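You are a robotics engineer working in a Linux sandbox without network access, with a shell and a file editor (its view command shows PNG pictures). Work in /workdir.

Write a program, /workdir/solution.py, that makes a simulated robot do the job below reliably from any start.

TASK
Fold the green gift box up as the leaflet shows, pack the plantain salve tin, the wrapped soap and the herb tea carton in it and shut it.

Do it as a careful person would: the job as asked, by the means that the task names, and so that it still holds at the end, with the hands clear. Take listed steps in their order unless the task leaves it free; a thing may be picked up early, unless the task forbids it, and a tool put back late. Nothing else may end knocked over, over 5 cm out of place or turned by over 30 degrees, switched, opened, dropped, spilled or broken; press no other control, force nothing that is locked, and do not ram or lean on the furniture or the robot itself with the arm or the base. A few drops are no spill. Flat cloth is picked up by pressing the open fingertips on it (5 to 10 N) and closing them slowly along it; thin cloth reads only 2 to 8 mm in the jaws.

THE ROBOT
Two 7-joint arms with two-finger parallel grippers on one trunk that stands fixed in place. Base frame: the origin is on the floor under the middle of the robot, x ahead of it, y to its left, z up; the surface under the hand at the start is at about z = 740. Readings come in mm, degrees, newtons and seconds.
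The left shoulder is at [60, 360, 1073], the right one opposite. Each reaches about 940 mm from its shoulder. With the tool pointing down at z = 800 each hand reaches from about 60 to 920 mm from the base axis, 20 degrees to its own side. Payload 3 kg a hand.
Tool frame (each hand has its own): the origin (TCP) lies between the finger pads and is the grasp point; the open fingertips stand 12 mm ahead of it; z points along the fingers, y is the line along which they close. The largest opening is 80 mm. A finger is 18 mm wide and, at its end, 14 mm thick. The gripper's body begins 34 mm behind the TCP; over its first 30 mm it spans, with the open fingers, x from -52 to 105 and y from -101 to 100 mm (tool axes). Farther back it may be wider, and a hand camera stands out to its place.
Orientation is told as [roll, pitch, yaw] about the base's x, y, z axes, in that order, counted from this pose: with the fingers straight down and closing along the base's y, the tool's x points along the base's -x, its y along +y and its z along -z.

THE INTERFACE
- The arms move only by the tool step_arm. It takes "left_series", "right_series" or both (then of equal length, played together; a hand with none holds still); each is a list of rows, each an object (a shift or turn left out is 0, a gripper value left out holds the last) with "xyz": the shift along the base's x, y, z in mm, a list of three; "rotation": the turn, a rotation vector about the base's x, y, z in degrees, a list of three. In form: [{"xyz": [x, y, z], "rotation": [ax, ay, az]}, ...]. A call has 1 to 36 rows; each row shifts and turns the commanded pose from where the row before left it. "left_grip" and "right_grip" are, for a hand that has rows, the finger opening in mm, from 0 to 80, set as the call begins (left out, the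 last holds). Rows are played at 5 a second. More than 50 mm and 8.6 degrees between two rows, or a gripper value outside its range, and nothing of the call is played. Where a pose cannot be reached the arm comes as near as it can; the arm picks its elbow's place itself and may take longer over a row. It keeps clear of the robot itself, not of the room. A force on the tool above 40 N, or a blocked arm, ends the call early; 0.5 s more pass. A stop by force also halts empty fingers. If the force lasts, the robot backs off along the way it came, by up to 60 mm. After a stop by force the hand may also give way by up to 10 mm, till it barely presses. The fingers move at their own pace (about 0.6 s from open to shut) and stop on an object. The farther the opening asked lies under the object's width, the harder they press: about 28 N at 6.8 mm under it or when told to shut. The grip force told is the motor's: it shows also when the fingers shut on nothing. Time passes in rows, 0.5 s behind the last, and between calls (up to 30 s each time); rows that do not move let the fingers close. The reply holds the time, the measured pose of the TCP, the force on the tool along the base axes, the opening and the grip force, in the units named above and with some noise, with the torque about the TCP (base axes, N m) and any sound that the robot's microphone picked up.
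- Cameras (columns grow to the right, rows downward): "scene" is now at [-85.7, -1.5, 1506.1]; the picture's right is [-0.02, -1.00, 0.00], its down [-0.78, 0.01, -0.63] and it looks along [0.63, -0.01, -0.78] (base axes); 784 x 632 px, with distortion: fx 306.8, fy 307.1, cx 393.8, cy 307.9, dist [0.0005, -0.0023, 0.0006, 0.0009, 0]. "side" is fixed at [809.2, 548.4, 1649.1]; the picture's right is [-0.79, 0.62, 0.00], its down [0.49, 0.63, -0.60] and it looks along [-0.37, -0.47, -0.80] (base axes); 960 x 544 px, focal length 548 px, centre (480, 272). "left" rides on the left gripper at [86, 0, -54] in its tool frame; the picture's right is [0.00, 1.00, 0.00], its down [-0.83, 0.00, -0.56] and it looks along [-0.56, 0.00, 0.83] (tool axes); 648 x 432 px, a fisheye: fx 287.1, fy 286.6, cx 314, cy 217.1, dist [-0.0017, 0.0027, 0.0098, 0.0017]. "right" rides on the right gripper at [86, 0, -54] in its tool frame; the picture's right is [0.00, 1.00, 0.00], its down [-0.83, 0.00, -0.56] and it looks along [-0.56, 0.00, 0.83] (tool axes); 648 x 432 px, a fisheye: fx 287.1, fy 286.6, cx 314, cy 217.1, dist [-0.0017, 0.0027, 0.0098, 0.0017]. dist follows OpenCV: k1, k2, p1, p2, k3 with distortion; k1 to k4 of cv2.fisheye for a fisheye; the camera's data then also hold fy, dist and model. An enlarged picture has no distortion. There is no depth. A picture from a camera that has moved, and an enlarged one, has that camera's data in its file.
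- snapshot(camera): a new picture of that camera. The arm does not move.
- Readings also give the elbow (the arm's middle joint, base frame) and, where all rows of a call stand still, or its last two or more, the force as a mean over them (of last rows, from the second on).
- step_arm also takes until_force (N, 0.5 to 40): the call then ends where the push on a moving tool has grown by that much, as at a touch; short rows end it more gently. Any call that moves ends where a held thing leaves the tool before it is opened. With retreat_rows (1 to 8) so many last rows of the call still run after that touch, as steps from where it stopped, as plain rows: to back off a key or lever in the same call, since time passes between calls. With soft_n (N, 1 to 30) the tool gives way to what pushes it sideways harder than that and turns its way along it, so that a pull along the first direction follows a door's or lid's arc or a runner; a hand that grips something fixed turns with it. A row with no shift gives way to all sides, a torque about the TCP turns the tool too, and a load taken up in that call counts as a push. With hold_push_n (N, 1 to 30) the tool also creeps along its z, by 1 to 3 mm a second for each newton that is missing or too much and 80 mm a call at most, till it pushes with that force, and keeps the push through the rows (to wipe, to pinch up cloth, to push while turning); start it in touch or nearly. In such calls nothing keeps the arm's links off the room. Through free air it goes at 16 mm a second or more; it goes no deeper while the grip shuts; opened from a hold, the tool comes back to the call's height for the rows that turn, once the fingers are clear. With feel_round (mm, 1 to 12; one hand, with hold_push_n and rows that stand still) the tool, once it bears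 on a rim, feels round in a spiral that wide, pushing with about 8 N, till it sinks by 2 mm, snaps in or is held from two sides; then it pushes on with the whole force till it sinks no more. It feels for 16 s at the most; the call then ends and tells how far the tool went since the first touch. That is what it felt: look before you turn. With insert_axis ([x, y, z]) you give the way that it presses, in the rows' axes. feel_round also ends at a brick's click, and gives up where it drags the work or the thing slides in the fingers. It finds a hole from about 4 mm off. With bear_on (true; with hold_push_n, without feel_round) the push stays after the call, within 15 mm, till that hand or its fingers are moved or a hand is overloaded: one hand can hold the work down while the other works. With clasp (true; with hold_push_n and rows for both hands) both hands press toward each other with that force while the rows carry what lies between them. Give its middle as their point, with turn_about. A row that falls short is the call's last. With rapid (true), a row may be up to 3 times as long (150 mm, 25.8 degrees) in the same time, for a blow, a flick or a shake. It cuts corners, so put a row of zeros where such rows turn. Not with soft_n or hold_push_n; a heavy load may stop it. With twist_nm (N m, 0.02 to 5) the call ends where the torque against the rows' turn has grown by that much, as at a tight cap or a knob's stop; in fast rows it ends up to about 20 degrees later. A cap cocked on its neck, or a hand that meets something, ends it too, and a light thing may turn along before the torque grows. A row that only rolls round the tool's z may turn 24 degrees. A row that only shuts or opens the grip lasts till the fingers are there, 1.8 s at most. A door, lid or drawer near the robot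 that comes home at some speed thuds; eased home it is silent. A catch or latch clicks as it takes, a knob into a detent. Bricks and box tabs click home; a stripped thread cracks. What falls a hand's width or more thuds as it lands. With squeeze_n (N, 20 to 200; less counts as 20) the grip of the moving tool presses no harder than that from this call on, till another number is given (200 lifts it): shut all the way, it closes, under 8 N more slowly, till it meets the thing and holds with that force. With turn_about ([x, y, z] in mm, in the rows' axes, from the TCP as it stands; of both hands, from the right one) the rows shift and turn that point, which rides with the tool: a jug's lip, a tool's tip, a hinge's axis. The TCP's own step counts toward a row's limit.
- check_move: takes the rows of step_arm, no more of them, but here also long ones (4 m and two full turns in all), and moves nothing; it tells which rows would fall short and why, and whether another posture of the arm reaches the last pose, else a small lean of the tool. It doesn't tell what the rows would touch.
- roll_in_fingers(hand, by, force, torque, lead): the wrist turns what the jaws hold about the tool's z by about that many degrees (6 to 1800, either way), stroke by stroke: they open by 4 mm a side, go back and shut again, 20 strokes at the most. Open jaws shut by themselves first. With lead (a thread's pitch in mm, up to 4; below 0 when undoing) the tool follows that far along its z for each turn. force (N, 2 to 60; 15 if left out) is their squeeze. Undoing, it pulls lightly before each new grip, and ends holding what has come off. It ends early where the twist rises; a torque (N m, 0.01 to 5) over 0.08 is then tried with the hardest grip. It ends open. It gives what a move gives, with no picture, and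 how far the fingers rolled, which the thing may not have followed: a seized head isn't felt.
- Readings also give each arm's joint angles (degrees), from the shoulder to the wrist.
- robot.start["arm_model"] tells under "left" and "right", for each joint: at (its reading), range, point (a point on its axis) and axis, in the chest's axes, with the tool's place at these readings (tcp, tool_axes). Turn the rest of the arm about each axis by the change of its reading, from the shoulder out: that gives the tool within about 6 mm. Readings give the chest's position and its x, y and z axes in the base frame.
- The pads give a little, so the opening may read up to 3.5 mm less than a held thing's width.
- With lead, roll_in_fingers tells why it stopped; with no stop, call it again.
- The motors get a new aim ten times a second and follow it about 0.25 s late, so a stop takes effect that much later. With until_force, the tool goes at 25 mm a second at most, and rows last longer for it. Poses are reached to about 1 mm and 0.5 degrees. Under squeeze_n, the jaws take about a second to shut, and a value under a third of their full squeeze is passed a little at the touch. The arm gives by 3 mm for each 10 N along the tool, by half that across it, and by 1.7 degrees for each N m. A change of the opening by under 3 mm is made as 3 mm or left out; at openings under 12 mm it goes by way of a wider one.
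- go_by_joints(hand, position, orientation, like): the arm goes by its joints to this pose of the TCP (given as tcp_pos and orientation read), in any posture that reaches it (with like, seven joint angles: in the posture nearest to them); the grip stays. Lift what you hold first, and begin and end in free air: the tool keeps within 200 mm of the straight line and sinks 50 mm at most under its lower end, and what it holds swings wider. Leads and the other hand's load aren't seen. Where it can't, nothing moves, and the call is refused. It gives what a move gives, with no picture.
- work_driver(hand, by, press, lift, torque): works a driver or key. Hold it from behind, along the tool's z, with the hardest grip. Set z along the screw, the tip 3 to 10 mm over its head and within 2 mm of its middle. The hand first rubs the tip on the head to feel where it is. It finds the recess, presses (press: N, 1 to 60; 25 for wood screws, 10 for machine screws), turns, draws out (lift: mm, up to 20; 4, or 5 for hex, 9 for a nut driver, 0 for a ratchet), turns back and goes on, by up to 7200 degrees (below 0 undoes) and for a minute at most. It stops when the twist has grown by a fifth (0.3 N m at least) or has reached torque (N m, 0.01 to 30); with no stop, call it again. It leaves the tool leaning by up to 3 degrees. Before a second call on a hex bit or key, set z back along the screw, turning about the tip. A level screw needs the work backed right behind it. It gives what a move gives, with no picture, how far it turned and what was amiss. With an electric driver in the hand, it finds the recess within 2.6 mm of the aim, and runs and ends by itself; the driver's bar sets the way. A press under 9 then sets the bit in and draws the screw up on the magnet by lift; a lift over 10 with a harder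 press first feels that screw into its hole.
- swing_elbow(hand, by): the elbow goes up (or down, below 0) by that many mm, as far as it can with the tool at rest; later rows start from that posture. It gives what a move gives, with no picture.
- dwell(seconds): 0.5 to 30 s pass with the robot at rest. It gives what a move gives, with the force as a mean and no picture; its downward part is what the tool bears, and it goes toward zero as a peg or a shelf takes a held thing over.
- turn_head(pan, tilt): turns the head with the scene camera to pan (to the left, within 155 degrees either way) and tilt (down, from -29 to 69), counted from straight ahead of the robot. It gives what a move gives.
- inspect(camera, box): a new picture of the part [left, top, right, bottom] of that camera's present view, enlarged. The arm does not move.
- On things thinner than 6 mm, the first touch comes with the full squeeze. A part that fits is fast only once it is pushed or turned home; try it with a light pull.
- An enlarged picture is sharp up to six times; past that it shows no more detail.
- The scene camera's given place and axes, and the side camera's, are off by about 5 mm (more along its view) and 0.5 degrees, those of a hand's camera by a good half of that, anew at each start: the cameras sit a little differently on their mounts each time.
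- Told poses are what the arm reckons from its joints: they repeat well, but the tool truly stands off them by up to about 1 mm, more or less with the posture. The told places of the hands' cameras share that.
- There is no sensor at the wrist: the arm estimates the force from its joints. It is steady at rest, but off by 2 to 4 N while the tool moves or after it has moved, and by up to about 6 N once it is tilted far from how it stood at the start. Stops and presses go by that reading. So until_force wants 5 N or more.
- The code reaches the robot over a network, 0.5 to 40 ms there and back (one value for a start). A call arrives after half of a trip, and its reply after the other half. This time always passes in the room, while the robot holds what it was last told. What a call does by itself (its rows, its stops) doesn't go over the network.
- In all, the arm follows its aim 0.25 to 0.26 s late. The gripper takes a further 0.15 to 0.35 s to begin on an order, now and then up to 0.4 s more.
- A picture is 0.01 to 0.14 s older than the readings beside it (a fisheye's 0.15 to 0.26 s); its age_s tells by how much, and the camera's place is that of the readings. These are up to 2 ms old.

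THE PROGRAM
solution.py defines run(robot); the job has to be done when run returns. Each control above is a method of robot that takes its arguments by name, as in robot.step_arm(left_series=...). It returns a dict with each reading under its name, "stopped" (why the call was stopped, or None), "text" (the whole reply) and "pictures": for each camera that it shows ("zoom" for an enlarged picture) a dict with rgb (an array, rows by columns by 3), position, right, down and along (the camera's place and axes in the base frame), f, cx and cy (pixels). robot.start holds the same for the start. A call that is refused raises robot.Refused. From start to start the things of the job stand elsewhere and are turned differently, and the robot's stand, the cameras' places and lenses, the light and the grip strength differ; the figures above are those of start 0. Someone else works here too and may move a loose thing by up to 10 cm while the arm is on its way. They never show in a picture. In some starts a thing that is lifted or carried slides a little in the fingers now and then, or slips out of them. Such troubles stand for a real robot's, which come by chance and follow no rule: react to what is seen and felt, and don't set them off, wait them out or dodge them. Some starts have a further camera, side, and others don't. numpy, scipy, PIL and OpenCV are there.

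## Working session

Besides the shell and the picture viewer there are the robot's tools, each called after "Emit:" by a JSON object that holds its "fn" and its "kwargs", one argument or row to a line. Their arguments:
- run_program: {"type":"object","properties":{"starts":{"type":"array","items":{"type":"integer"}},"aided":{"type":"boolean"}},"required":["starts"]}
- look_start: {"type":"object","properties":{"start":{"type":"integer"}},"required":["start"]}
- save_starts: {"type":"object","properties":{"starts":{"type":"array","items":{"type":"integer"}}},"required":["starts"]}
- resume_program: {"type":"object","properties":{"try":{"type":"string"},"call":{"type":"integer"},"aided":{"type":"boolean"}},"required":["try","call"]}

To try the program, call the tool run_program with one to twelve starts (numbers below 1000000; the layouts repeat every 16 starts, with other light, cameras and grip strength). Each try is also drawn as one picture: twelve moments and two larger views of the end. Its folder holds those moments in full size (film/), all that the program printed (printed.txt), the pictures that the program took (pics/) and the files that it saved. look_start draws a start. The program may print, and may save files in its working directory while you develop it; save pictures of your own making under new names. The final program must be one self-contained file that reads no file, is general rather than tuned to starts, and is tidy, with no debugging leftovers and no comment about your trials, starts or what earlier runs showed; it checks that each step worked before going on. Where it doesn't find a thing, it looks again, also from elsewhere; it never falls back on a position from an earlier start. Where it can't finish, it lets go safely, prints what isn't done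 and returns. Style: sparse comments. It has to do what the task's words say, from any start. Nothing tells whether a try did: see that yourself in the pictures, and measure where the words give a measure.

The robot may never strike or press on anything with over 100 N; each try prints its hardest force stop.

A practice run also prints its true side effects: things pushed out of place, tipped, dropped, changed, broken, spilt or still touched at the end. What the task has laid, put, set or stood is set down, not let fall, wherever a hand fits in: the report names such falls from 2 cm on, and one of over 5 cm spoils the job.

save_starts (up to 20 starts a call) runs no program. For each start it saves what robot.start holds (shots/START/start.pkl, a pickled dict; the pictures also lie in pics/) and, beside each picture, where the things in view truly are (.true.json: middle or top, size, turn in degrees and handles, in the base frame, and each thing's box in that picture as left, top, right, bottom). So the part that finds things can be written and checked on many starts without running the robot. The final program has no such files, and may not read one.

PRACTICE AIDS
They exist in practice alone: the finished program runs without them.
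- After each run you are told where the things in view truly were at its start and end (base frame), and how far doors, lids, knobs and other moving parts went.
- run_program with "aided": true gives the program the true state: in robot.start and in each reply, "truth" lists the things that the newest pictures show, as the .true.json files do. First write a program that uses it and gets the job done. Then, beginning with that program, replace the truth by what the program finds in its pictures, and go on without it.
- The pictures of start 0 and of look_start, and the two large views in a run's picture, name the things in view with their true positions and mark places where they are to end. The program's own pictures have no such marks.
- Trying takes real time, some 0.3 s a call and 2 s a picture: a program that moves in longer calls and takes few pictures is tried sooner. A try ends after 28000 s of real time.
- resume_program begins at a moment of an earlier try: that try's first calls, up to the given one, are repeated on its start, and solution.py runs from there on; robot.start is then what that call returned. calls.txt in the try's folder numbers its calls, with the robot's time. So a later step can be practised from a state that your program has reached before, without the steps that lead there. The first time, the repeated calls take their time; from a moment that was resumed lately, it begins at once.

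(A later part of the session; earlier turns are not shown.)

View /workdir/v/o.png

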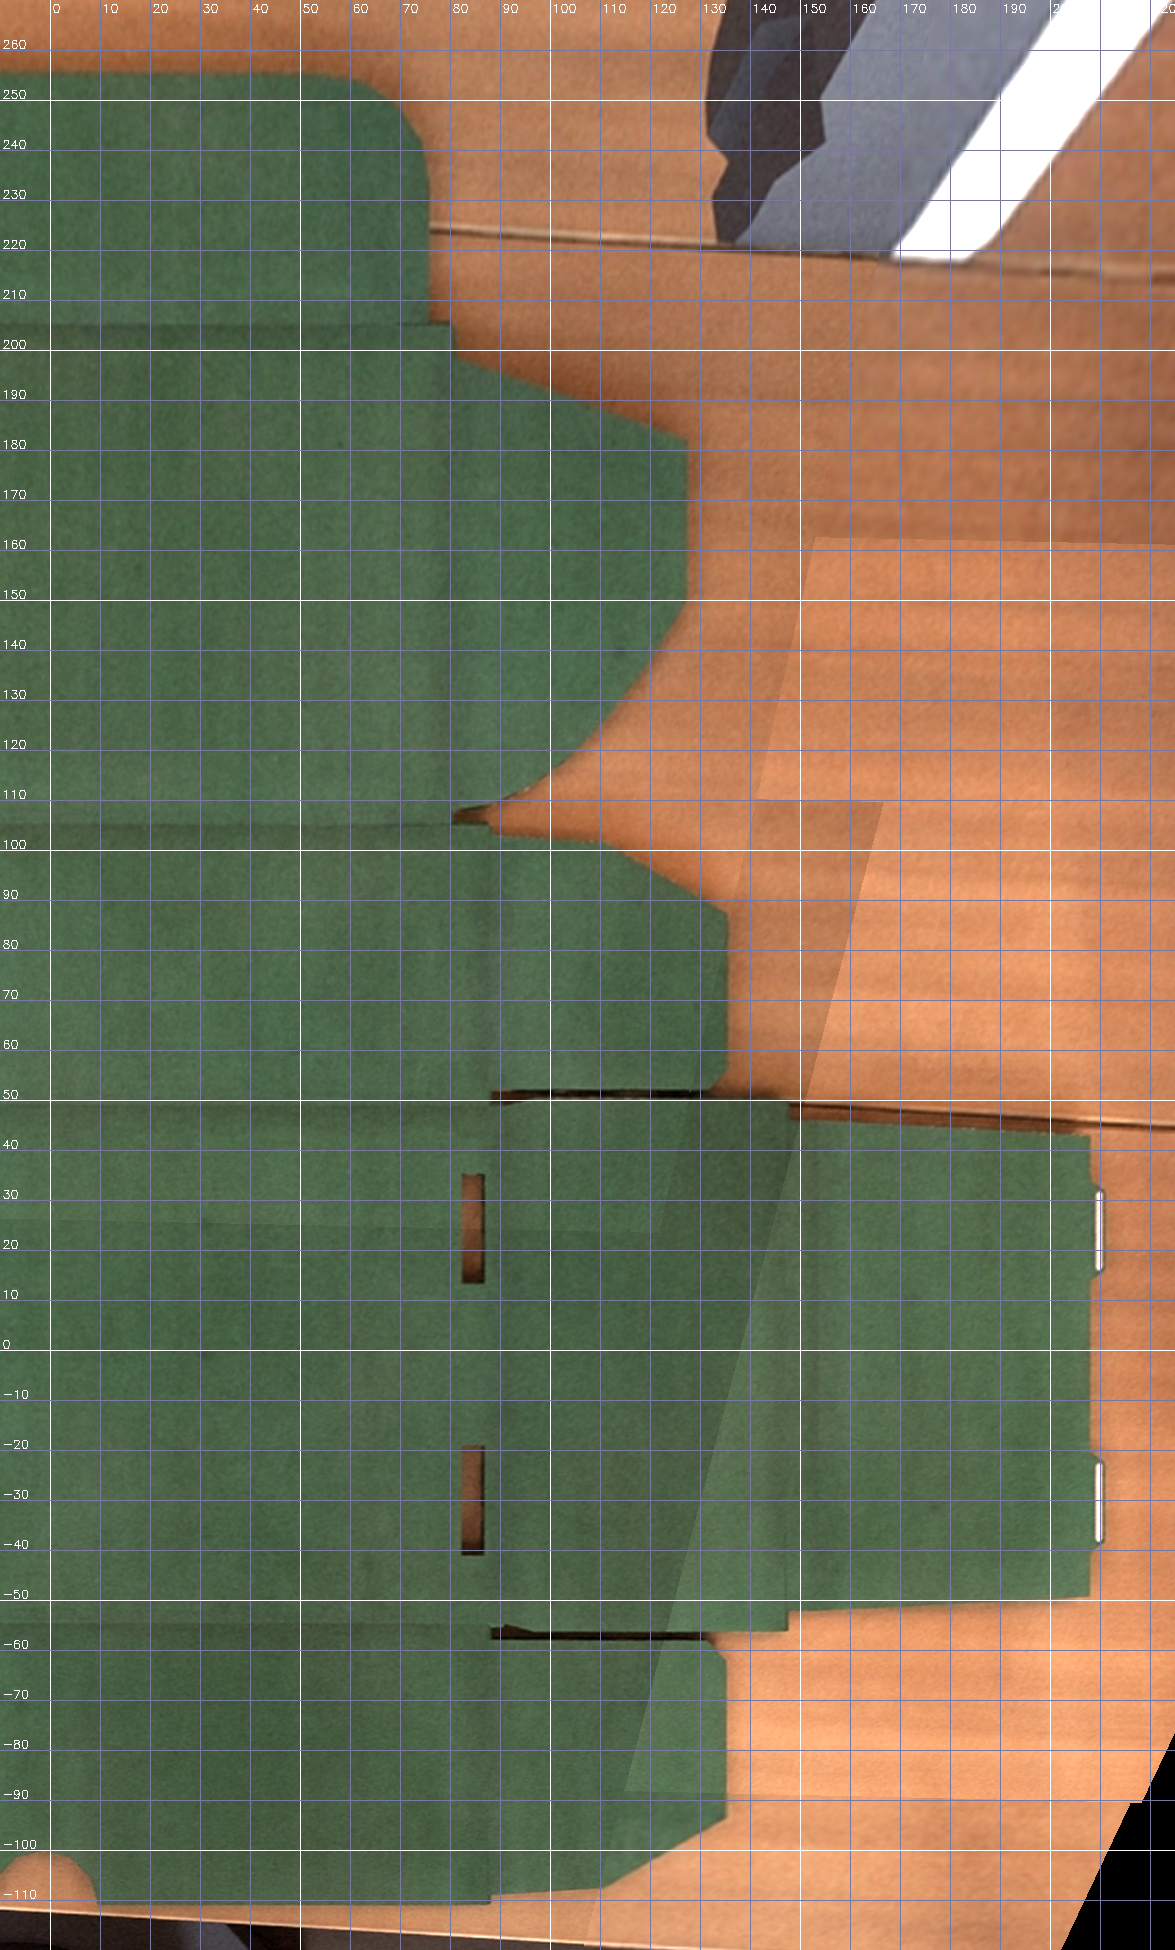

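```bash
cd /workdir && ls && cat lib.py && cat kin.py && cat exp.py && cat mk.sh
```

```text
exp.py
geo.py
keep
kin.py
lib.py
mk.sh
mont.py
ortho.py
pics
runs
shots
solution.py
start0
summ.py
v
# notes
Box frame: X long side (right +), Y toward lid, origin base centre, truth yaw -90 = lid away from robot. card ~3 thick, hinge z~741.4
hinges: front/back Y=+-52.4 (57 high); ears X=+-90 (46 long); outer X=+-93.2; top 150.2; inner 157.1 (56 long + tabs)
lid hinge Y=109.5; wings X=+-82; tuck hinge Y=211 (50 long). inside 142x78 at Y+4
tin d53x18, soap 70x44x18 (purple), carton 76x42x19 (yellow). leaflet 420 wide behind the blank
leaflet order: front+back walls, ears, outer walls, roll inner walls (tabs click), wings+tuck, lid
gripper = Franka hand; camera cube at tool x +75..105; black box at x -30..-52, z -45..-88
dev: lib.py + exp.py -> ./mk.sh lib.py exp.py -> solution.py ; mont.py out cols w files
import numpy as np, json, time
from scipy.spatial.transform import Rotation as Ro
np.set_printoptions(precision=1,suppress=True,linewidth=200)
R0=np.diag([-1.,1.,-1.])
def rot(ax,deg):
    ax={'x':[1,0,0],'y':[0,1,0],'z':[0,0,1]}.get(ax,ax) if isinstance(ax,str) else ax
    ax=np.array(ax,float); return Ro.from_rotvec(ax/np.linalg.norm(ax)*np.radians(deg)).as_matrix()
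def rpy(o): return Ro.from_euler('xyz',o,degrees=True).as_matrix()@R0
class Bot:
    def __init__(s,robot):
        s.r=robot; s.last=robot.start; s.cmd={}
        for h in('left','right'): s.cmd[h]=s.pose(h)
    def pose(s,h): return np.array(s.last[h+'_tcp_pos'],float),rpy(s.last[h+'_orientation'])
    def force(s,h): return np.array(s.last[h+'_ft_force'])
    def call(s,name,**k):
        r=getattr(s.r,name)(**k)
        if 'left_tcp_pos' in r: s.last=r
        return r
    def rows(s,h,way,v,w):
        p,R=s.cmd[h]; out=[]
        for q,Q in way:
            q=p if q is None else np.array(q,float); Q=R if Q is None else Q
            rv=Ro.from_matrix(Q@R.T).as_rotvec(degrees=True)
            n=max(1,int(np.ceil(max(np.linalg.norm(q-p)/v,np.linalg.norm(rv)/w))))
            out+=[((q-p)/n,rv/n)]*n; p,R=q,Q
        return out,(p,R)
    def move(s,left=None,right=None,v=40,w=8,lg=None,rg=None,say=None,**k):
        ways={h:x for h,x in(('left',left),('right',right)) if x is not None}
        rows={};end={}
        for h,x in ways.items(): rows[h],end[h]=s.rows(h,x,v,w)
        n=max(len(x) for x in rows.values())
        for h in rows: rows[h]+= [(np.zeros(3),np.zeros(3))]*(n-len(rows[h]))
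        for i in range(0,n,36):
            a={h+'_series':[{'xyz':d.tolist(),'rotation':rv.tolist()} for d,rv in rows[h][i:i+36]] for h in rows}
            if lg is not None: a['left_grip']=lg
            if rg is not None: a['right_grip']=rg
            r=s.call('step_arm',**a,**k)
            if r['stopped']: break
        for h in ways: s.cmd[h]=s.pose(h) if (r['stopped'] or k.get('hold_push_n') or h+' hand out of reach' in r['text']) else end[h]
        if say is not None or r['stopped']:
            print(say,'t',r['time_s'],'STOP:'+r['stopped'] if r['stopped'] else '',*[f"{h} p{s.pose(h)[0]} err{s.pose(h)[0]-end[h][0]} o{np.array(r[h+'_orientation'])} F{s.force(h)} g{r[h+'_grip_width']}" for h in ways])
        extra=[l for l in r['text'].split('\n') if not l.startswith(('left_','right_','left joints','right joints','time_s','chest','head'))]
        if extra: print('   >>',[e[:300] for e in extra])
        if 'out of reach' in r['text'] and getattr(s,'strict',True): raise SystemExit
        return r
    def look(s,cam,box=None):
        r=s.r.inspect(camera=cam,box=box) if box else s.r.snapshot(camera=cam)
        s.truth=r.get('truth'); return r['pictures']['zoom' if box else cam]
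    def angles(s):
        print('   ',{t['name'][15:]:t['now'] for t in s.truth if abs(t.get('now',0))>.5},[(t['centre'],t['yaw'],t['tilt']) for t in s.truth if t['name']=='green gift box'])
class Frame:
    def __init__(s,x,y,yaw): s.o=np.array([x,y,740.]); s.R=rot('z',yaw)
    def p(s,*v): return s.o+s.R@np.array(v,float).ravel()
    def inv(s,p): return s.R.T@(np.array(p)-s.o)
    def tip(s,v,Rb):
        R=s.R@Rb; return (s.p(v)-12*R[:,2],R)
RB=rot('z',90)@R0   # default hand in box axes: closes along X, camera toward -Y
def frame(b):
    t=[t for t in b.truth if t['name']=='green gift box'][0]; return Frame(*t['centre'][:2],t['yaw'])
def proj(p,P):
    d=np.array(P,float)-p['position']; z=d@p['along']
    return np.array([p['cx']+p['f']*(d@p['right'])/z,p['cy']+p['f']*(d@p['down'])/z]),z
def peek(b,P,size=150,cam='side',say=True):
    if not hasattr(b,'cams'): b.cams={}
    if cam not in b.cams: b.cams[cam]=b.r.start['pictures'].get(cam) or b.look(cam)
    p=b.cams[cam]; (u,v),z=proj(p,P); h=size*p['f']/z; H,W=p['rgb'].shape[:2]; w=h*W/H
    b.look(cam,[int(max(0,u-w)),int(max(0,v-h)),int(min(W,u+w)),int(min(H,v+h))])
    if say: b.angles()
def ang(b,name):
    return next((t['now'] for t in b.truth if t['name']=='green gift box '+name),None)
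def boxp(b):
    return [(t['centre'],t['yaw'],t['tilt']) for t in b.truth if t['name']=='green gift box']
import numpy as np, pickle
from scipy.spatial.transform import Rotation as Ro
from lib import *
AM=pickle.load(open('/workdir/shots/0/start.pkl','rb'))['arm_model']
CH=np.array([0,0,1073.])
def rodr(a,t):
    K=np.array([[0,-a[2],a[1]],[a[2],0,-a[0]],[-a[1],a[0],0]]); return np.eye(3)+np.sin(t)*K+(1-np.cos(t))*K@K
class Arm:
    def __init__(s,h):
        m=AM[h]; s.at=np.array(m['at']); s.lim=np.array(m['range']); s.P=np.array(m['point'])+CH
        s.A=np.array(m['axis']); s.A/=np.linalg.norm(s.A,axis=1)[:,None]; s.tcp=np.array(m['tcp'])+CH; s.T=np.array(m['tool_axes']).T
    def fk(s,q):
        R=np.eye(3); t=np.zeros(3); P=[];A=[]
        for i in range(7):
            P.append(R@s.P[i]+t); A.append(R@s.A[i])
            Q=rodr(s.A[i],np.radians(q[i]-s.at[i])); t=R@(s.P[i]-Q@s.P[i])+t; R=R@Q
        return R@s.tcp+t,R@s.T,np.array(P),np.array(A)
    def ik(s,p,R,q,it=60,margin=2):
        q=np.array(q,float)
        for k in range(it):
            x,X,P,A=s.fk(q); e=np.r_[(p-x)/300,Ro.from_matrix(R@X.T).as_rotvec()]
            if np.linalg.norm(e)<1e-4: break
            J=np.r_[np.cross(A,x-P).T/300,A.T]
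            u=(q-s.lim.mean(1))/(np.ptp(s.lim,axis=1)/2); W=np.diag(1/(1+8*u**8))
            Ji=W@J.T@np.linalg.inv(J@W@J.T+1e-3*np.eye(6))
            dq=Ji@e+(np.eye(7)-Ji@J)@(-.05*u**7)*(k<3)
            dq*=min(1,.3/np.abs(dq).max()); q=np.clip(q+np.degrees(dq),s.lim[:,0]+margin,s.lim[:,1]-margin)
        return q,np.linalg.norm(e)*300
    def track(s,way,q=None):
        q=s.at if q is None else q; p,R=s.fk(q)[:2]; worst=0
        for p1,R1 in way:
            rv=Ro.from_matrix(R1@R.T).as_rotvec(); n=int(max(np.linalg.norm(p1-p)/40,np.linalg.norm(rv)/.14))+1
            for i in range(1,n+1):
                q,e=s.ik(p+(p1-p)*i/n,Ro.from_rotvec(rv*i/n).as_matrix()@R,q); worst=max(worst,e)
            p,R=p1,R1
        return q,worst
ARM={h:Arm(h) for h in('left','right')}
if __name__=='__main__':
    F=Frame(611,-10,-89)
    print(ARM['left'].track([F.tip([-120,0,3],rot('y',-30)@rot('z',90)@RB)]),[9.3, 39.5, 12.6, 115.2, 54.5, 25.2, 59.5])
    print(ARM['right'].track([F.tip([50,-125,0],RB)]),[27.6, 31.7, 6.0, 130.5, -9.9, 18.1, 40.9])
    print(ARM['left'].track([F.tip([-100,30,200],rot('z',90)@RB),F.tip([10,40,100],rot('x',-15)@rot('z',180)@RB)]))
    print(ARM['left'].fk([9.3, 39.5, 12.6, 115.2, 54.5, 25.2, 59.5]))
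    for h in ARM:
        for yaw in (-180,-135,-90,0,90,135,180):
            print(h,yaw,ARM[h].track([(np.array([480,0,800.]),rot('z',yaw/2)@R0),(np.array([480,0,760.]),rot('z',yaw)@R0)]))
def run(robot):
    b=Bot(robot); F=Frame(573,-12,-89); b.cams={'side':b.look('side')}
    RP=rot('x',50)@RB
    def pad(y,z,R=RP):   # upper tip corner
        return F.tip(np.array([25,y,z])+R@[7.5,0,1.5],R)
    def st(n):
        peek(b,F.p(20,-50,20),90,'side',False); print(n,ang(b,'front wall'),b.force('right'),round(time.time()-t0)); return ang(b,'front wall')
    t0=time.time()
    def arc(a):
        s,c=np.sin(np.radians(a)),np.cos(np.radians(a)); r=47
        return pad(-52.4-r*c-1.5*s,1.5+r*s-1.5*c)
    a0=70; st('0')
    for a,T in ((130,0),(130,0),(130,10),(130,30),(130,60),(145,0),(145,30)):
        b.move(right=[arc(x) for x in np.arange(a0,a+.1,5)]+[arc(a)]*3,v=6)
        while T>0: b.call('dwell',seconds=min(T,30)); T-=30
        st(a)
        b.move(right=[arc(x) for x in np.arange(a,a0-.1,-5)]+[arc(a0)]*3,v=6); st('free')
    b.call('dwell',seconds=30); st('later')
    r=ang(b,'front wall')
    for a in (r+3,r+6,r+10,r+15,r+25):
        b.move(right=[arc(a)]*4,v=6); st(a)
#!/bin/bash
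cd /workdir; cat "$@" > solution.py
```

```bash
cd /workdir && cat geo.py ortho.py summ.py mont.py; ls tries 2>/dev/null; ls keep shots/0 shots/0/pics; cat shots/0/pics/*scene*.true.json | head -c 3000
```

```text
import json,glob,pickle,collections
import numpy as np
acc=collections.defaultdict(lambda: collections.defaultdict(list))
for s in range(16):
    th={}
    for f in glob.glob(f'shots/{s}/pics/*.true.json'):
        for t in json.load(open(f))['things']:
            th[t['name']]=t
    b=th['green gift box']; a=np.radians(b['yaw']); c=np.array(b['centre'])
    R=np.array([[np.cos(a),-np.sin(a),0],[np.sin(a),np.cos(a),0],[0,0,1]])
    for n,t in th.items():
        if 'moves' in t:
            acc[n]['centre'].append(R.T@(np.array(t['centre'])-c))
            acc[n]['pivot'].append(R.T@(np.array(t['pivot'])-c))
            acc[n]['axis'].append(R.T@(np.array(t['axis'])))
            if 'handles' in t: acc[n]['h'].append(R.T@(np.array(t['handles'][0])-c))
        if 'inside' in n: acc[n]['top'].append(R.T@(np.array(t['top'])-c))
np.set_printoptions(precision=1,suppress=True)
for n in sorted(acc):
    print(n,len(acc[n].get('centre',[])),{k:np.mean(v,0).round(1).tolist() for k,v in acc[n].items()})
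import cv2,json,glob,numpy as np
from lib import *
def load(f):
    p=json.load(open(f[:-4]+'.json')); p={k:np.array(v) if isinstance(v,list) else v for k,v in p.items()}; p['rgb']=cv2.imread(f)[:,:,::-1].copy(); return p
if __name__=='__main__':
    F=Frame(611,-10,-88.8); S=5
    xs=np.arange(-10,225,1/S); ys=np.arange(270,-120,-1/S)
    X,Y=np.meshgrid(xs,ys); P=np.stack([X,Y,X*0+3],-1)@F.R.T+F.o
    out=np.zeros(X.shape+(3,),np.uint8)
    for f in sorted(glob.glob('keep/00*_zoom.png')):
        p=load(f); d=P-p['position']; z=d@p['along']; u=(p['cx']+p['f']*(d@p['right'])/z).astype('f4'); v=(p['cy']+p['f']*(d@p['down'])/z).astype('f4')
        H,W=p['rgb'].shape[:2]; ok=(u>2)&(v>2)&(u<W-3)&(v<H-3); print(f,p['f'],W,H)
        out[ok]=cv2.remap(p['rgb'],u,v,cv2.INTER_CUBIC)[ok]
    out=np.clip(out*1.5,0,255).astype('u1')
    for x in range(0,230,10):
        cv2.line(out,((x+10)*S,0),((x+10)*S,5000),(255,255,255) if x%50==0 else (120,120,160),1); cv2.putText(out,str(x),((x+10)*S+2,12),0,.4,(255,255,255))
    for y in range(-110,270,10):
        cv2.line(out,(0,(270-y)*S),(5000,(270-y)*S),(255,255,255) if y%50==0 else (120,120,160),1); cv2.putText(out,str(y),(2,(270-y)*S-2),0,.4,(255,255,255))
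    cv2.imwrite('v/o.png',out[:,:,::-1])
import json,glob,pickle
import numpy as np
for s in range(16):
    th={}
    for f in glob.glob(f'shots/{s}/pics/*.true.json'):
        for t in json.load(open(f))['things']:
            th[t['name']]=t
    st=pickle.load(open(f'shots/{s}/start.pkl','rb'))
    print('---',s, st['left_tcp_pos'], st['right_tcp_pos'], st['chest position'], st['head pan, tilt'], list(st['pictures']))
    for n,t in th.items():
        if 'moves' not in t:
            print('  ',n,t.get('centre',t.get('top')),t['size'],t['yaw'],t.get('foot_top_z'))
st=pickle.load(open(f'shots/0/start.pkl','rb'))
for k,v in st.items():
    if k!='pictures': print(k,':',v)
print({k:(v if k!='rgb' else v.shape) for k,v in st['pictures']['left'].items()})
import sys
from PIL import Image
out=sys.argv[1]; cols=int(sys.argv[2]); w=int(sys.argv[3]); fs=sys.argv[4:]
ims=[Image.open(f).convert('RGB') for f in fs]
ims=[i.resize((w,int(i.height*w/i.width)),Image.LANCZOS) for i in ims]
h=max(i.height for i in ims)
rows=(len(ims)+cols-1)//cols
M=Image.new('RGB',(cols*w,rows*h))
for k,i in enumerate(ims): M.paste(i,((k%cols)*w,(k//cols)*h))
M.save(out)
keep:
003_zoom.json
003_zoom.png
004_zoom.json
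004_zoom.png
005_zoom.json
005_zoom.png
006_zoom.json
006_zoom.png
007_zoom.json
007_zoom.png

shots/0:
pics
start.pkl

shots/0/pics:
000_left.json
000_left.png
000_left.true.json
000_right.json
000_right.png
000_right.true.json
000_scene.json
000_scene.png
000_scene.true.json
000_side.json
000_side.png
000_side.true.json
{"time_s": 0.0, "things": [{"name": "green gift box", "centre": [545.0, -32.0, 741.0], "size": [186.0, 105.0, 3.0], "yaw": -144.0, "tilt": 0, "foot_top_z": [740.0, 743.0], "box": [371, 279, 433, 331]}, {"name": "plantain salve tin", "centre": [485.0, 407.0, 749.0], "size": [53.0, 53.0, 18.0], "yaw": -113.0, "tilt": 0, "foot_top_z": [740.0, 758.0], "box": [249, 311, 269, 328]}, {"name": "green gift box inside", "top": [547.0, -35.0, 743.0], "size": [142.0, 78.0], "yaw": -144.0}, {"name": "wrapped soap", "centre": [626.0, 228.0, 749.0], "size": [70.0, 44.0, 18.0], "yaw": -72.0, "tilt": 0, "foot_top_z": [740.0, 758.0], "box": [311, 276, 335, 293]}, {"name": "herb tea carton", "centre": [502.0, -347.0, 749.0], "size": [76.0, 42.0, 19.0], "yaw": -119.0, "tilt": 0, "foot_top_z": [740.0, 759.0], "box": [488, 299, 518, 321]}, {"name": "green gift box tuck flap", "centre": [685.0, -223.0, 741.0], "handles": [[695.0, -236.0, 741.0]], "moves": "turns", "axis": [-0.81, -0.59, 0.0], "pivot": [670.0, -202.0, 741.0], "now": -0.0, "shut_open": [90.0, 0.0], "box": [434, 257, 473, 286]}, {"name": "green gift box lid", "centre": [640.0, -162.0, 741.0], "moves": "turns", "axis": [-0.81, -0.59, 0.0], "pivot": [610.0, -120.0, 741.0], "now": -0.0, "shut_open": [90.0, 0.0], "box": [411, 261, 467, 302]}, {"name": "green gift box right lid wing", "centre": [557.0, -223.0, 741.0], "handles": [[548.0, -243.0, 741.0]], "moves": "turns", "axis": [-0.59, 0.81, 0.0], "pivot": [573.0,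 -209.0, 741.0], "now": 0.0, "shut_open": [90.0, 0.0], "box": [445, 289, 472, 305]}, {"name": "green gift box left lid wing", "centre": [723.0, -101.0, 741.0], "handles": [[745.0, -98.0, 741.0]], "moves": "turns", "axis": [0.59, -0.81, 0.0], "pivot": [705.0, -112.0, 741.0], "now": 0.0, "shut_open": [90.0, 0.0], "box": [410, 256, 431, 273]}, {"name": "green gift box back wall", "centre": [593.0, -98.0, 741.0], "moves": "turns", "axis": [-0.81, -0.59, 0.0], "pivot": [576.0, -74.0, 741.0], "now": -0.0, "shut_open": [90.0, 0.0], "box": [397, 272, 446, 312]}, {"name": "green gift box right back ear", "centre": [501.0, -163.0, 741.0], "handles": [[485.0, -170.0, 741.0]], "moves": "turns", "axis": [-0.59, 0.81, 0.0], "pivot": [521.0, -151.0, 741.0], "now": 0.0, "shut_open": [90.0, 0.0], "box": [433, 304, 452, 321]}, {"name": "green gift box left back ear", "centre": [683.0, -30.0, 741.0], "handles": [[695.0, -16.0, 741.0]], "moves": "turns", "axis": [0.59, -0.81, 0.0], "pivot": [666.0, -45.0, 741.0], "now": 0.0, "shut_open": [90.0, 0.0], "box": [390, 266, 409, 279]}, {"name": "green gift box right outer wall", "centre": [447.0, -104.0, 741.0], "moves": "turns", "axis": [-0.59, 0.81, 0.0], "pivot": [470.0, -87.0, 741.0], "now": -0.0, "shut_open": [90.0, 0.0], "box": [407, 313, 447, 343]}, {"name": "green gift box left front ear", "centre": [589.0, 99.0, 741.0], "handles": [[606.0, 106.0, 741.0]], "moves": "turns", "axis": [0.59, -0.81, 0.0], "pivot": [569.0, 87.0, 741.0], "now": -0.0, "shut_open": [90.0, 0.
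```

View /workdir/start0/pics/000_scene.png

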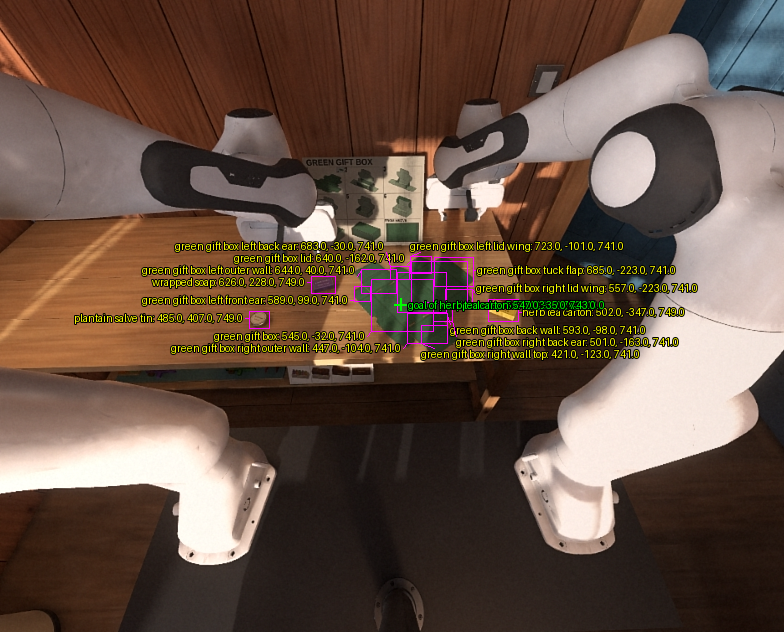

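View /workdir/start0/pics/000_side.png

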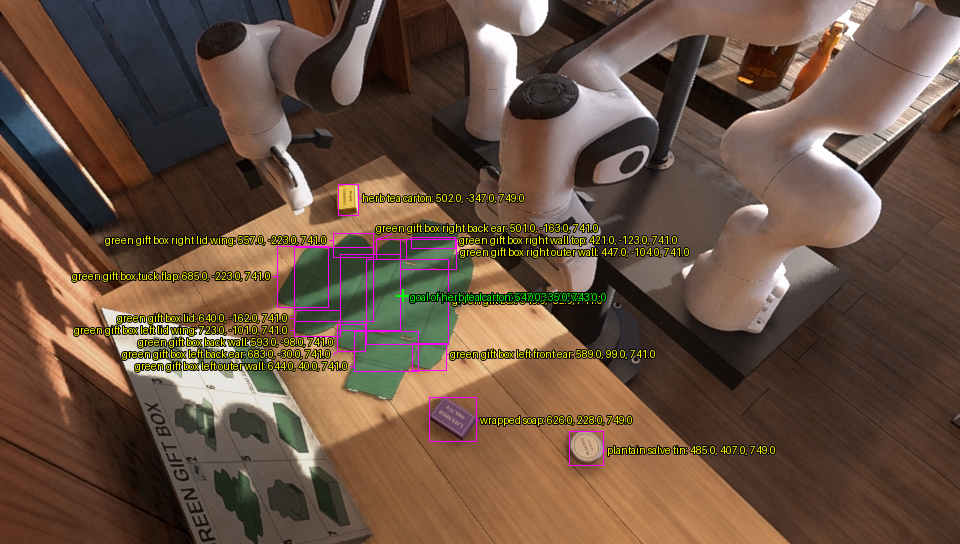

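```bash
cd /workdir && python3 summ.py | head -120 | cut -c1-200; ls runs runs/015*; ls v pics
```

```text
--- 0 [467.2, 216.4, 1038.1] [658.2, -200.7, 985.2] [-0.1, 0.1, 1073.0] [-1.1, 51.0] ['scene', 'right', 'left', 'side']
   green gift box [545.0, -32.0, 741.0] [186.0, 105.0, 3.0] -144.0 [740.0, 743.0]
   plantain salve tin [485.0, 407.0, 749.0] [53.0, 53.0, 18.0] -113.0 [740.0, 758.0]
   green gift box inside [547.0, -35.0, 743.0] [142.0, 78.0] -144.0 None
   wrapped soap [626.0, 228.0, 749.0] [70.0, 44.0, 18.0] -72.0 [740.0, 758.0]
   herb tea carton [502.0, -347.0, 749.0] [76.0, 42.0, 19.0] -119.0 [740.0, 759.0]
--- 1 [634.6, 224.2, 995.4] [630.6, -230.1, 992.1] [-0.1, 0.1, 1073.1] [-1.1, 47.1] ['scene', 'right', 'left', 'side']
   green gift box [547.0, 6.0, 741.0] [186.0, 105.0, 3.0] -105.0 [740.0, 743.0]
   plantain salve tin [741.0, 162.0, 749.0] [53.0, 53.0, 18.0] -49.0 [740.0, 758.0]
   green gift box inside [551.0, 4.0, 743.0] [142.0, 78.0] -105.0 None
   wrapped soap [513.0, 235.0, 749.0] [70.0, 44.0, 18.0] -78.0 [740.0, 758.0]
   herb tea carton [658.0, -290.0, 749.0] [76.0, 42.0, 19.0] 67.0 [740.0, 759.0]
--- 2 [555.4, 350.3, 1076.0] [647.2, -166.7, 975.5] [0.1, 0.0, 1073.1] [4.3, 49.6] ['scene', 'right', 'left', 'side']
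   green gift box [501.0, 62.0, 741.0] [186.0, 105.0, 3.0] -70.0 [740.0, 743.0]
   plantain salve tin [428.0, 348.0, 749.0] [53.0, 53.0, 18.0] 88.0 [740.0, 758.0]
   green gift box inside [505.0, 63.0, 743.0] [142.0, 78.0] -70.0 None
   wrapped soap [782.0, 353.0, 749.0] [70.0, 44.0, 18.0] -129.0 [740.0, 758.0]
   herb tea carton [710.0, -170.0, 749.0] [76.0, 42.0, 19.0] 58.0 [740.0, 759.0]
   gift box leaflet [889.0, 34.0, 873.0] [420.0, 193.0, 265.0] -92.0 [740.0, 1005.0]
--- 3 [508.3, 262.6, 1007.8] [598.9, -191.4, 1029.3] [0.0, 0.1, 1072.9] [-3.9, 48.0] ['scene', 'right', 'left', 'side']
   green gift box [644.0, 37.0, 741.0] [186.0, 105.0, 3.0] 161.0 [740.0, 743.0]
   plantain salve tin [717.0, 247.0, 749.0] [53.0, 53.0, 18.0] -151.0 [740.0, 758.0]
   green gift box inside [643.0, 34.0, 743.0] [142.0, 78.0] 161.0 None
   wrapped soap [510.0, 221.0, 749.0] [70.0, 44.0, 18.0] 127.0 [740.0, 758.0]
   herb tea carton [749.0, -297.0, 749.0] [76.0, 42.0, 19.0] 168.0 [740.0, 759.0]
--- 4 [541.7, 134.4, 1032.8] [567.2, -318.1, 979.0] [0.1, 0.1, 1072.9] [-5.6, 49.7] ['scene', 'right', 'left', 'side']
   green gift box [523.0, -91.0, 741.0] [186.0, 105.0, 3.0] 156.0 [740.0, 743.0]
   plantain salve tin [463.0, 211.0, 749.0] [53.0, 53.0, 18.0] -179.0 [740.0, 758.0]
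   green gift box inside [522.0, -94.0, 743.0] [142.0, 78.0] 156.0 None
   wrapped soap [519.0, 110.0, 749.0] [70.0, 44.0, 18.0] 121.0 [740.0, 758.0]
   herb tea carton [640.0, -494.0, 749.0] [76.0, 42.0, 19.0] -4.0 [740.0, 759.0]
--- 5 [603.8, 282.2, 1021.6] [597.4, -209.5, 991.1] [0.2, -0.2, 1073.0] [11.2, 54.4] ['scene', 'right', 'left', 'side']
   green gift box [497.0, 36.0, 741.0] [186.0, 105.0, 3.0] -107.0 [740.0, 743.0]
   plantain salve tin [661.0, 233.0, 749.0] [53.0, 53.0, 18.0] 105.0 [740.0, 758.0]
   green gift box inside [501.0, 35.0, 743.0] [142.0, 78.0] -107.0 None
   wrapped soap [765.0, 247.0, 749.0] [70.0, 44.0, 18.0] -108.0 [740.0, 758.0]
   herb tea carton [661.0, -198.0, 749.0] [76.0, 42.0, 19.0] 42.0 [740.0, 759.0]
--- 6 [616.6, 191.4, 1029.7] [567.4, -374.6, 977.0] [0.1, -0.1, 1073.0] [-6.5, 48.9] ['scene', 'right', 'left', 'side']
   green gift box [555.0, -118.0, 741.0] [186.0, 105.0, 3.0] -67.0 [740.0, 743.0]
   plantain salve tin [521.0, 139.0, 749.0] [53.0, 53.0, 18.0] -34.0 [740.0, 758.0]
   green gift box inside [559.0, -116.0, 743.0] [142.0, 78.0] -67.0 None
   wrapped soap [707.0, 159.0, 749.0] [70.0, 44.0, 18.0] 163.0 [740.0, 758.0]
   herb tea carton [736.0, -338.0, 749.0] [76.0, 42.0, 19.0] 9.0 [740.0, 759.0]
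--- 7 [614.4, 273.1, 1041.7] [534.4, -221.5, 997.7] [0.0, 0.1, 1073.1] [-2.5, 43.1] ['scene', 'right', 'left', 'side']
   green gift box [684.0, -72.0, 741.0] [186.0, 105.0, 3.0] 135.0 [740.0, 743.0]
   plantain salve tin [877.0, 261.0, 749.0] [53.0, 53.0, 18.0] -72.0 [740.0, 758.0]
   green gift box inside [681.0, -75.0, 743.0] [142.0, 78.0] 135.0 None
   wrapped soap [666.0, 176.0, 749.0] [70.0, 44.0, 18.0] -130.0 [740.0, 758.0]
   herb tea carton [653.0, -355.0, 749.0] [76.0, 42.0, 19.0] -120.0 [740.0, 759.0]
--- 8 [541.7, 316.7, 1028.2] [599.3, -219.5, 1044.4] [-0.1, 0.0, 1073.1] [8.1, 52.0] ['scene', 'right', 'left', 'side']
   green gift box [576.0, -23.0, 741.0] [186.0, 105.0, 3.0] -99.0 [740.0, 743.0]
   plantain salve tin [526.0, 216.0, 749.0] [53.0, 53.0, 18.0] -160.0 [740.0, 758.0]
   green gift box inside [580.0, -24.0, 743.0] [142.0, 78.0] -99.0 None
   wrapped soap [716.0, 296.0, 749.0] [70.0, 44.0, 18.0] -158.0 [740.0, 758.0]
   herb tea carton [737.0, -326.0, 749.0] [76.0, 42.0, 19.0] 3.0 [740.0, 759.0]
--- 9 [478.8, 364.8, 975.0] [565.7, -93.7, 985.9] [0.0, -0.1, 1073.1] [9.4, 50.4] ['scene', 'right', 'left', 'side']
   green gift box [599.0, 170.0, 741.0] [186.0, 105.0, 3.0] -137.0 [740.0, 743.0]
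   plantain salve tin [524.0, 409.0, 749.0] [53.0, 53.0, 18.0] -115.0 [740.0, 758.0]
   green gift box inside [601.0, 167.0, 743.0] [142.0, 78.0] -137.0 None
   wrapped soap [744.0, 420.0, 749.0] [70.0, 44.0, 18.0] 59.0 [740.0, 758.0]
   herb tea carton [588.0, -175.0, 749.0] [76.0, 42.0, 19.0] -167.0 [740.0, 759.0]
--- 10 [538.7, 386.9, 980.1] [558.3, -151.4, 1053.9] [-0.1, 0.0, 1073.0] [4.4, 50.6] ['scene', 'right', 'left', 'side']
   green gift box [617.0, 93.0, 741.0] [186.0, 105.0, 3.0] 173.0 [740.0, 743.0]
   plantain salve tin [423.0, 277.0, 749.0] [53.0, 53.0, 18.0] -139.0 [740.0, 758.0]
   green gift box inside [617.0, 89.0, 743.0] [142.0, 78.0] 173.0 None
   wrapped soap [447.0, 419.0, 749.0] [70.0, 44.0, 18.0] -166.0 [740.0, 758.0]
   herb tea carton [547.0, -271.0, 749.0] [76.0, 42.0, 19.0] -131.0 [740.0, 759.0]
--- 11 [592.4, 136.2, 1015.3] [522.7, -319.8, 1031.6] [0.2, -0.0, 1073.1] [-7.5, 52.9] ['scene', 'right', 'left', 'side']
   green gift box [458.0, -167.0, 741.0] [186.0, 105.0, 3.0] 46.0 [740.0, 743.0]
   plantain salve tin [545.0, 318.0, 749.0] [53.0, 53.0, 18.0] 81.0 [740.0, 758.0]
   green gift box inside [455.0, -164.0, 743.0] [142.0, 78.0] 46.0 None
   wrapped soap [504.0, 183.0, 749.0] [70.0, 44.0, 18.0] -126.0 [740.0, 758.0]
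   herb tea carton [500.0, -400.0, 749.0] [76.0, 42.0, 19.0] 24.0 [740.0, 759.0]
--- 12 [600.1, 303.6, 1000.7] [638.6, -222.5, 1071.4] [0.1, -0.1, 1073.2] [-4.5, 48.4] ['scene', 'right', 'left', 'side']
   green gift box [707.0, -9.0, 741.0] [186.0, 105.0, 3.0] 63.0 [740.0, 743.0]
   plantain salve tin [510.0, 262.0, 749.0] [53.0, 53.0, 18.0] -156.0 [740.0, 758.0]
   green gift box inside [703.0, -7.0, 743.0] [142.0, 78.0] 63.0 None
   wrapped soap [648.0, 229.0, 749.0] [70.0, 44.0, 18.0] -41.0 [740.0, 758.0]
   herb tea carton [570.0, -288.0, 749.0] [76.0, 42.0, 19.0] 111.0 [740.0, 759.0]
--- 13 [549.3, 199.0, 1008.8] [571.0, -270.8, 976.9] [0.1, 0.0, 1073.0] [0.1, 51.2] ['scene', 'right', 'left', 'side']
   green gift box [505.0, -92.0, 741.0] [186.0, 105.0, 3.0] -52.0 [740.0, 743.0]
   plantain salve tin [573.0, 215.0, 749.0] [53.0, 53.0, 18.0] 123.0 [740.0, 758.0]
   green gift box inside [508.0, -90.0, 743.0] [142.0, 78.0] -52.0 None
   wrapped soap [699.0, 197.0, 749.0] [70.0, 44.0, 18.0] -63.0 [740.0, 758.0]
   herb tea carton [424.0, -301.0, 749.0] [76.0, 42.0, 19.0] 173.0 [740.0, 759.0]
   gift box leaflet [830.0, -240.0, 873.0] [420.0, 193.0, 265.0] -108.0 [740.0, 1005.0]
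--- 14 [596.4, 161.4, 1066.3] [546.7, -268.7, 1013.5] [0.0, 0.1, 1073.0] [-9.3, 61.7] ['scene', 'right', 'left', 'side']
   green gift box [547.0, -97.0, 741.0] [186.0, 105.0, 3.0] -109.0 [740.0, 743.0]
   plantain salve tin [524.0, 192.0, 749.0] [53.0, 53.0, 18.0] 2.0 [740.0, 758.0]
   green gift box inside [551.0, -98.0, 743.0] [142.0, 78.0] -109.0 None
   wrapped soap [680.0, 127.0, 749.0] [70.0, 44.0, 18.0] 22.0 [740.0, 758.0]
   herb tea carton [584.0, -406.0, 749.0] [76.0, 42.0, 19.0] 92.0 [740.0, 759.0]
--- 15 [498.0, 217.3, 1052.9] [495.2, -165.2, 1007.3] [-0.1, -0.1, 1073.0] [-2.9, 46.5] ['scene', 'right', 'left', 'side']
   green gift box [611.0, -10.0, 741.0] [186.0, 105.0, 3.0] -89.0 [740.0, 743.0]
   plantain salve tin [721.0, 208.0, 749.0] [53.0, 53.0, 18.0] -94.0 [740.0, 758.0]
   green gift box inside [615.0, -10.0, 743.0] [142.0, 78.0] -89.0 None
   wrapped soap [591.0, 286.0, 749.0] [70.0, 44.0, 18.0] 25.0 [740.0, 758.0]
   herb tea carton [736.0, -393.0, 749.0] [76.0, 42.0, 19.0] -177.0 [740.0, 759.0]
stopped : None
text : time_s: 0.0
left_tcp_pos: [467.2, 216.4, 1038.1]
left_orientation: [0.0, 0.0, 0.0]
left_ft_force: [0.0, 0.0, 0.0]
left_moment: [0.0, 0.0, 0.0]
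left_grip_width: 80.0
left_finger_force: 0.1
left_joint angles: [11.9, -17.8, 7.3, 142.9, 2.7, 54.8, 17.3]
left_elbow: [39.1, 354.0, 1399.0]
right_tcp_pos: [658.2, -200.7, 985.2]
right_orientation: [0.0, 0.0, 0.1]
right_ft_force: [0.0, 0.0, 0.0]
right_moment: [0.0, 0.0, 0.0]
right_grip_width: 80.0
right_finger_force: 0.0
right_joint angles: [10.6, 17.1, 4.6, 108.9, -1.7, 54.0, 16.0]
right_elbow: [228.1, -321.9, 1350.9]
chest position: [-0.1, 0.1, 1073.0]
chest axes: [[1.0, 0.0003, 0.0], [-0.0003, 1.0, 0.0], [0.0, 0.0, 1.0]]
head pan, tilt: [-1.1, 51.0]
time_s : 0.0
runs:
002_start15
003_start15
004_start15
005_start15
006_start15
007_start15
008_start15
009_start15
010_start15
011_start15
012_start15
013_start15
014_start15
015_start15
016_start15

runs/015_start15:
calls.txt
film
film.png
pics
printed.txt
solution.py
pics:

v:
a.png
all.png
b.png
leaf.png
o.png
```

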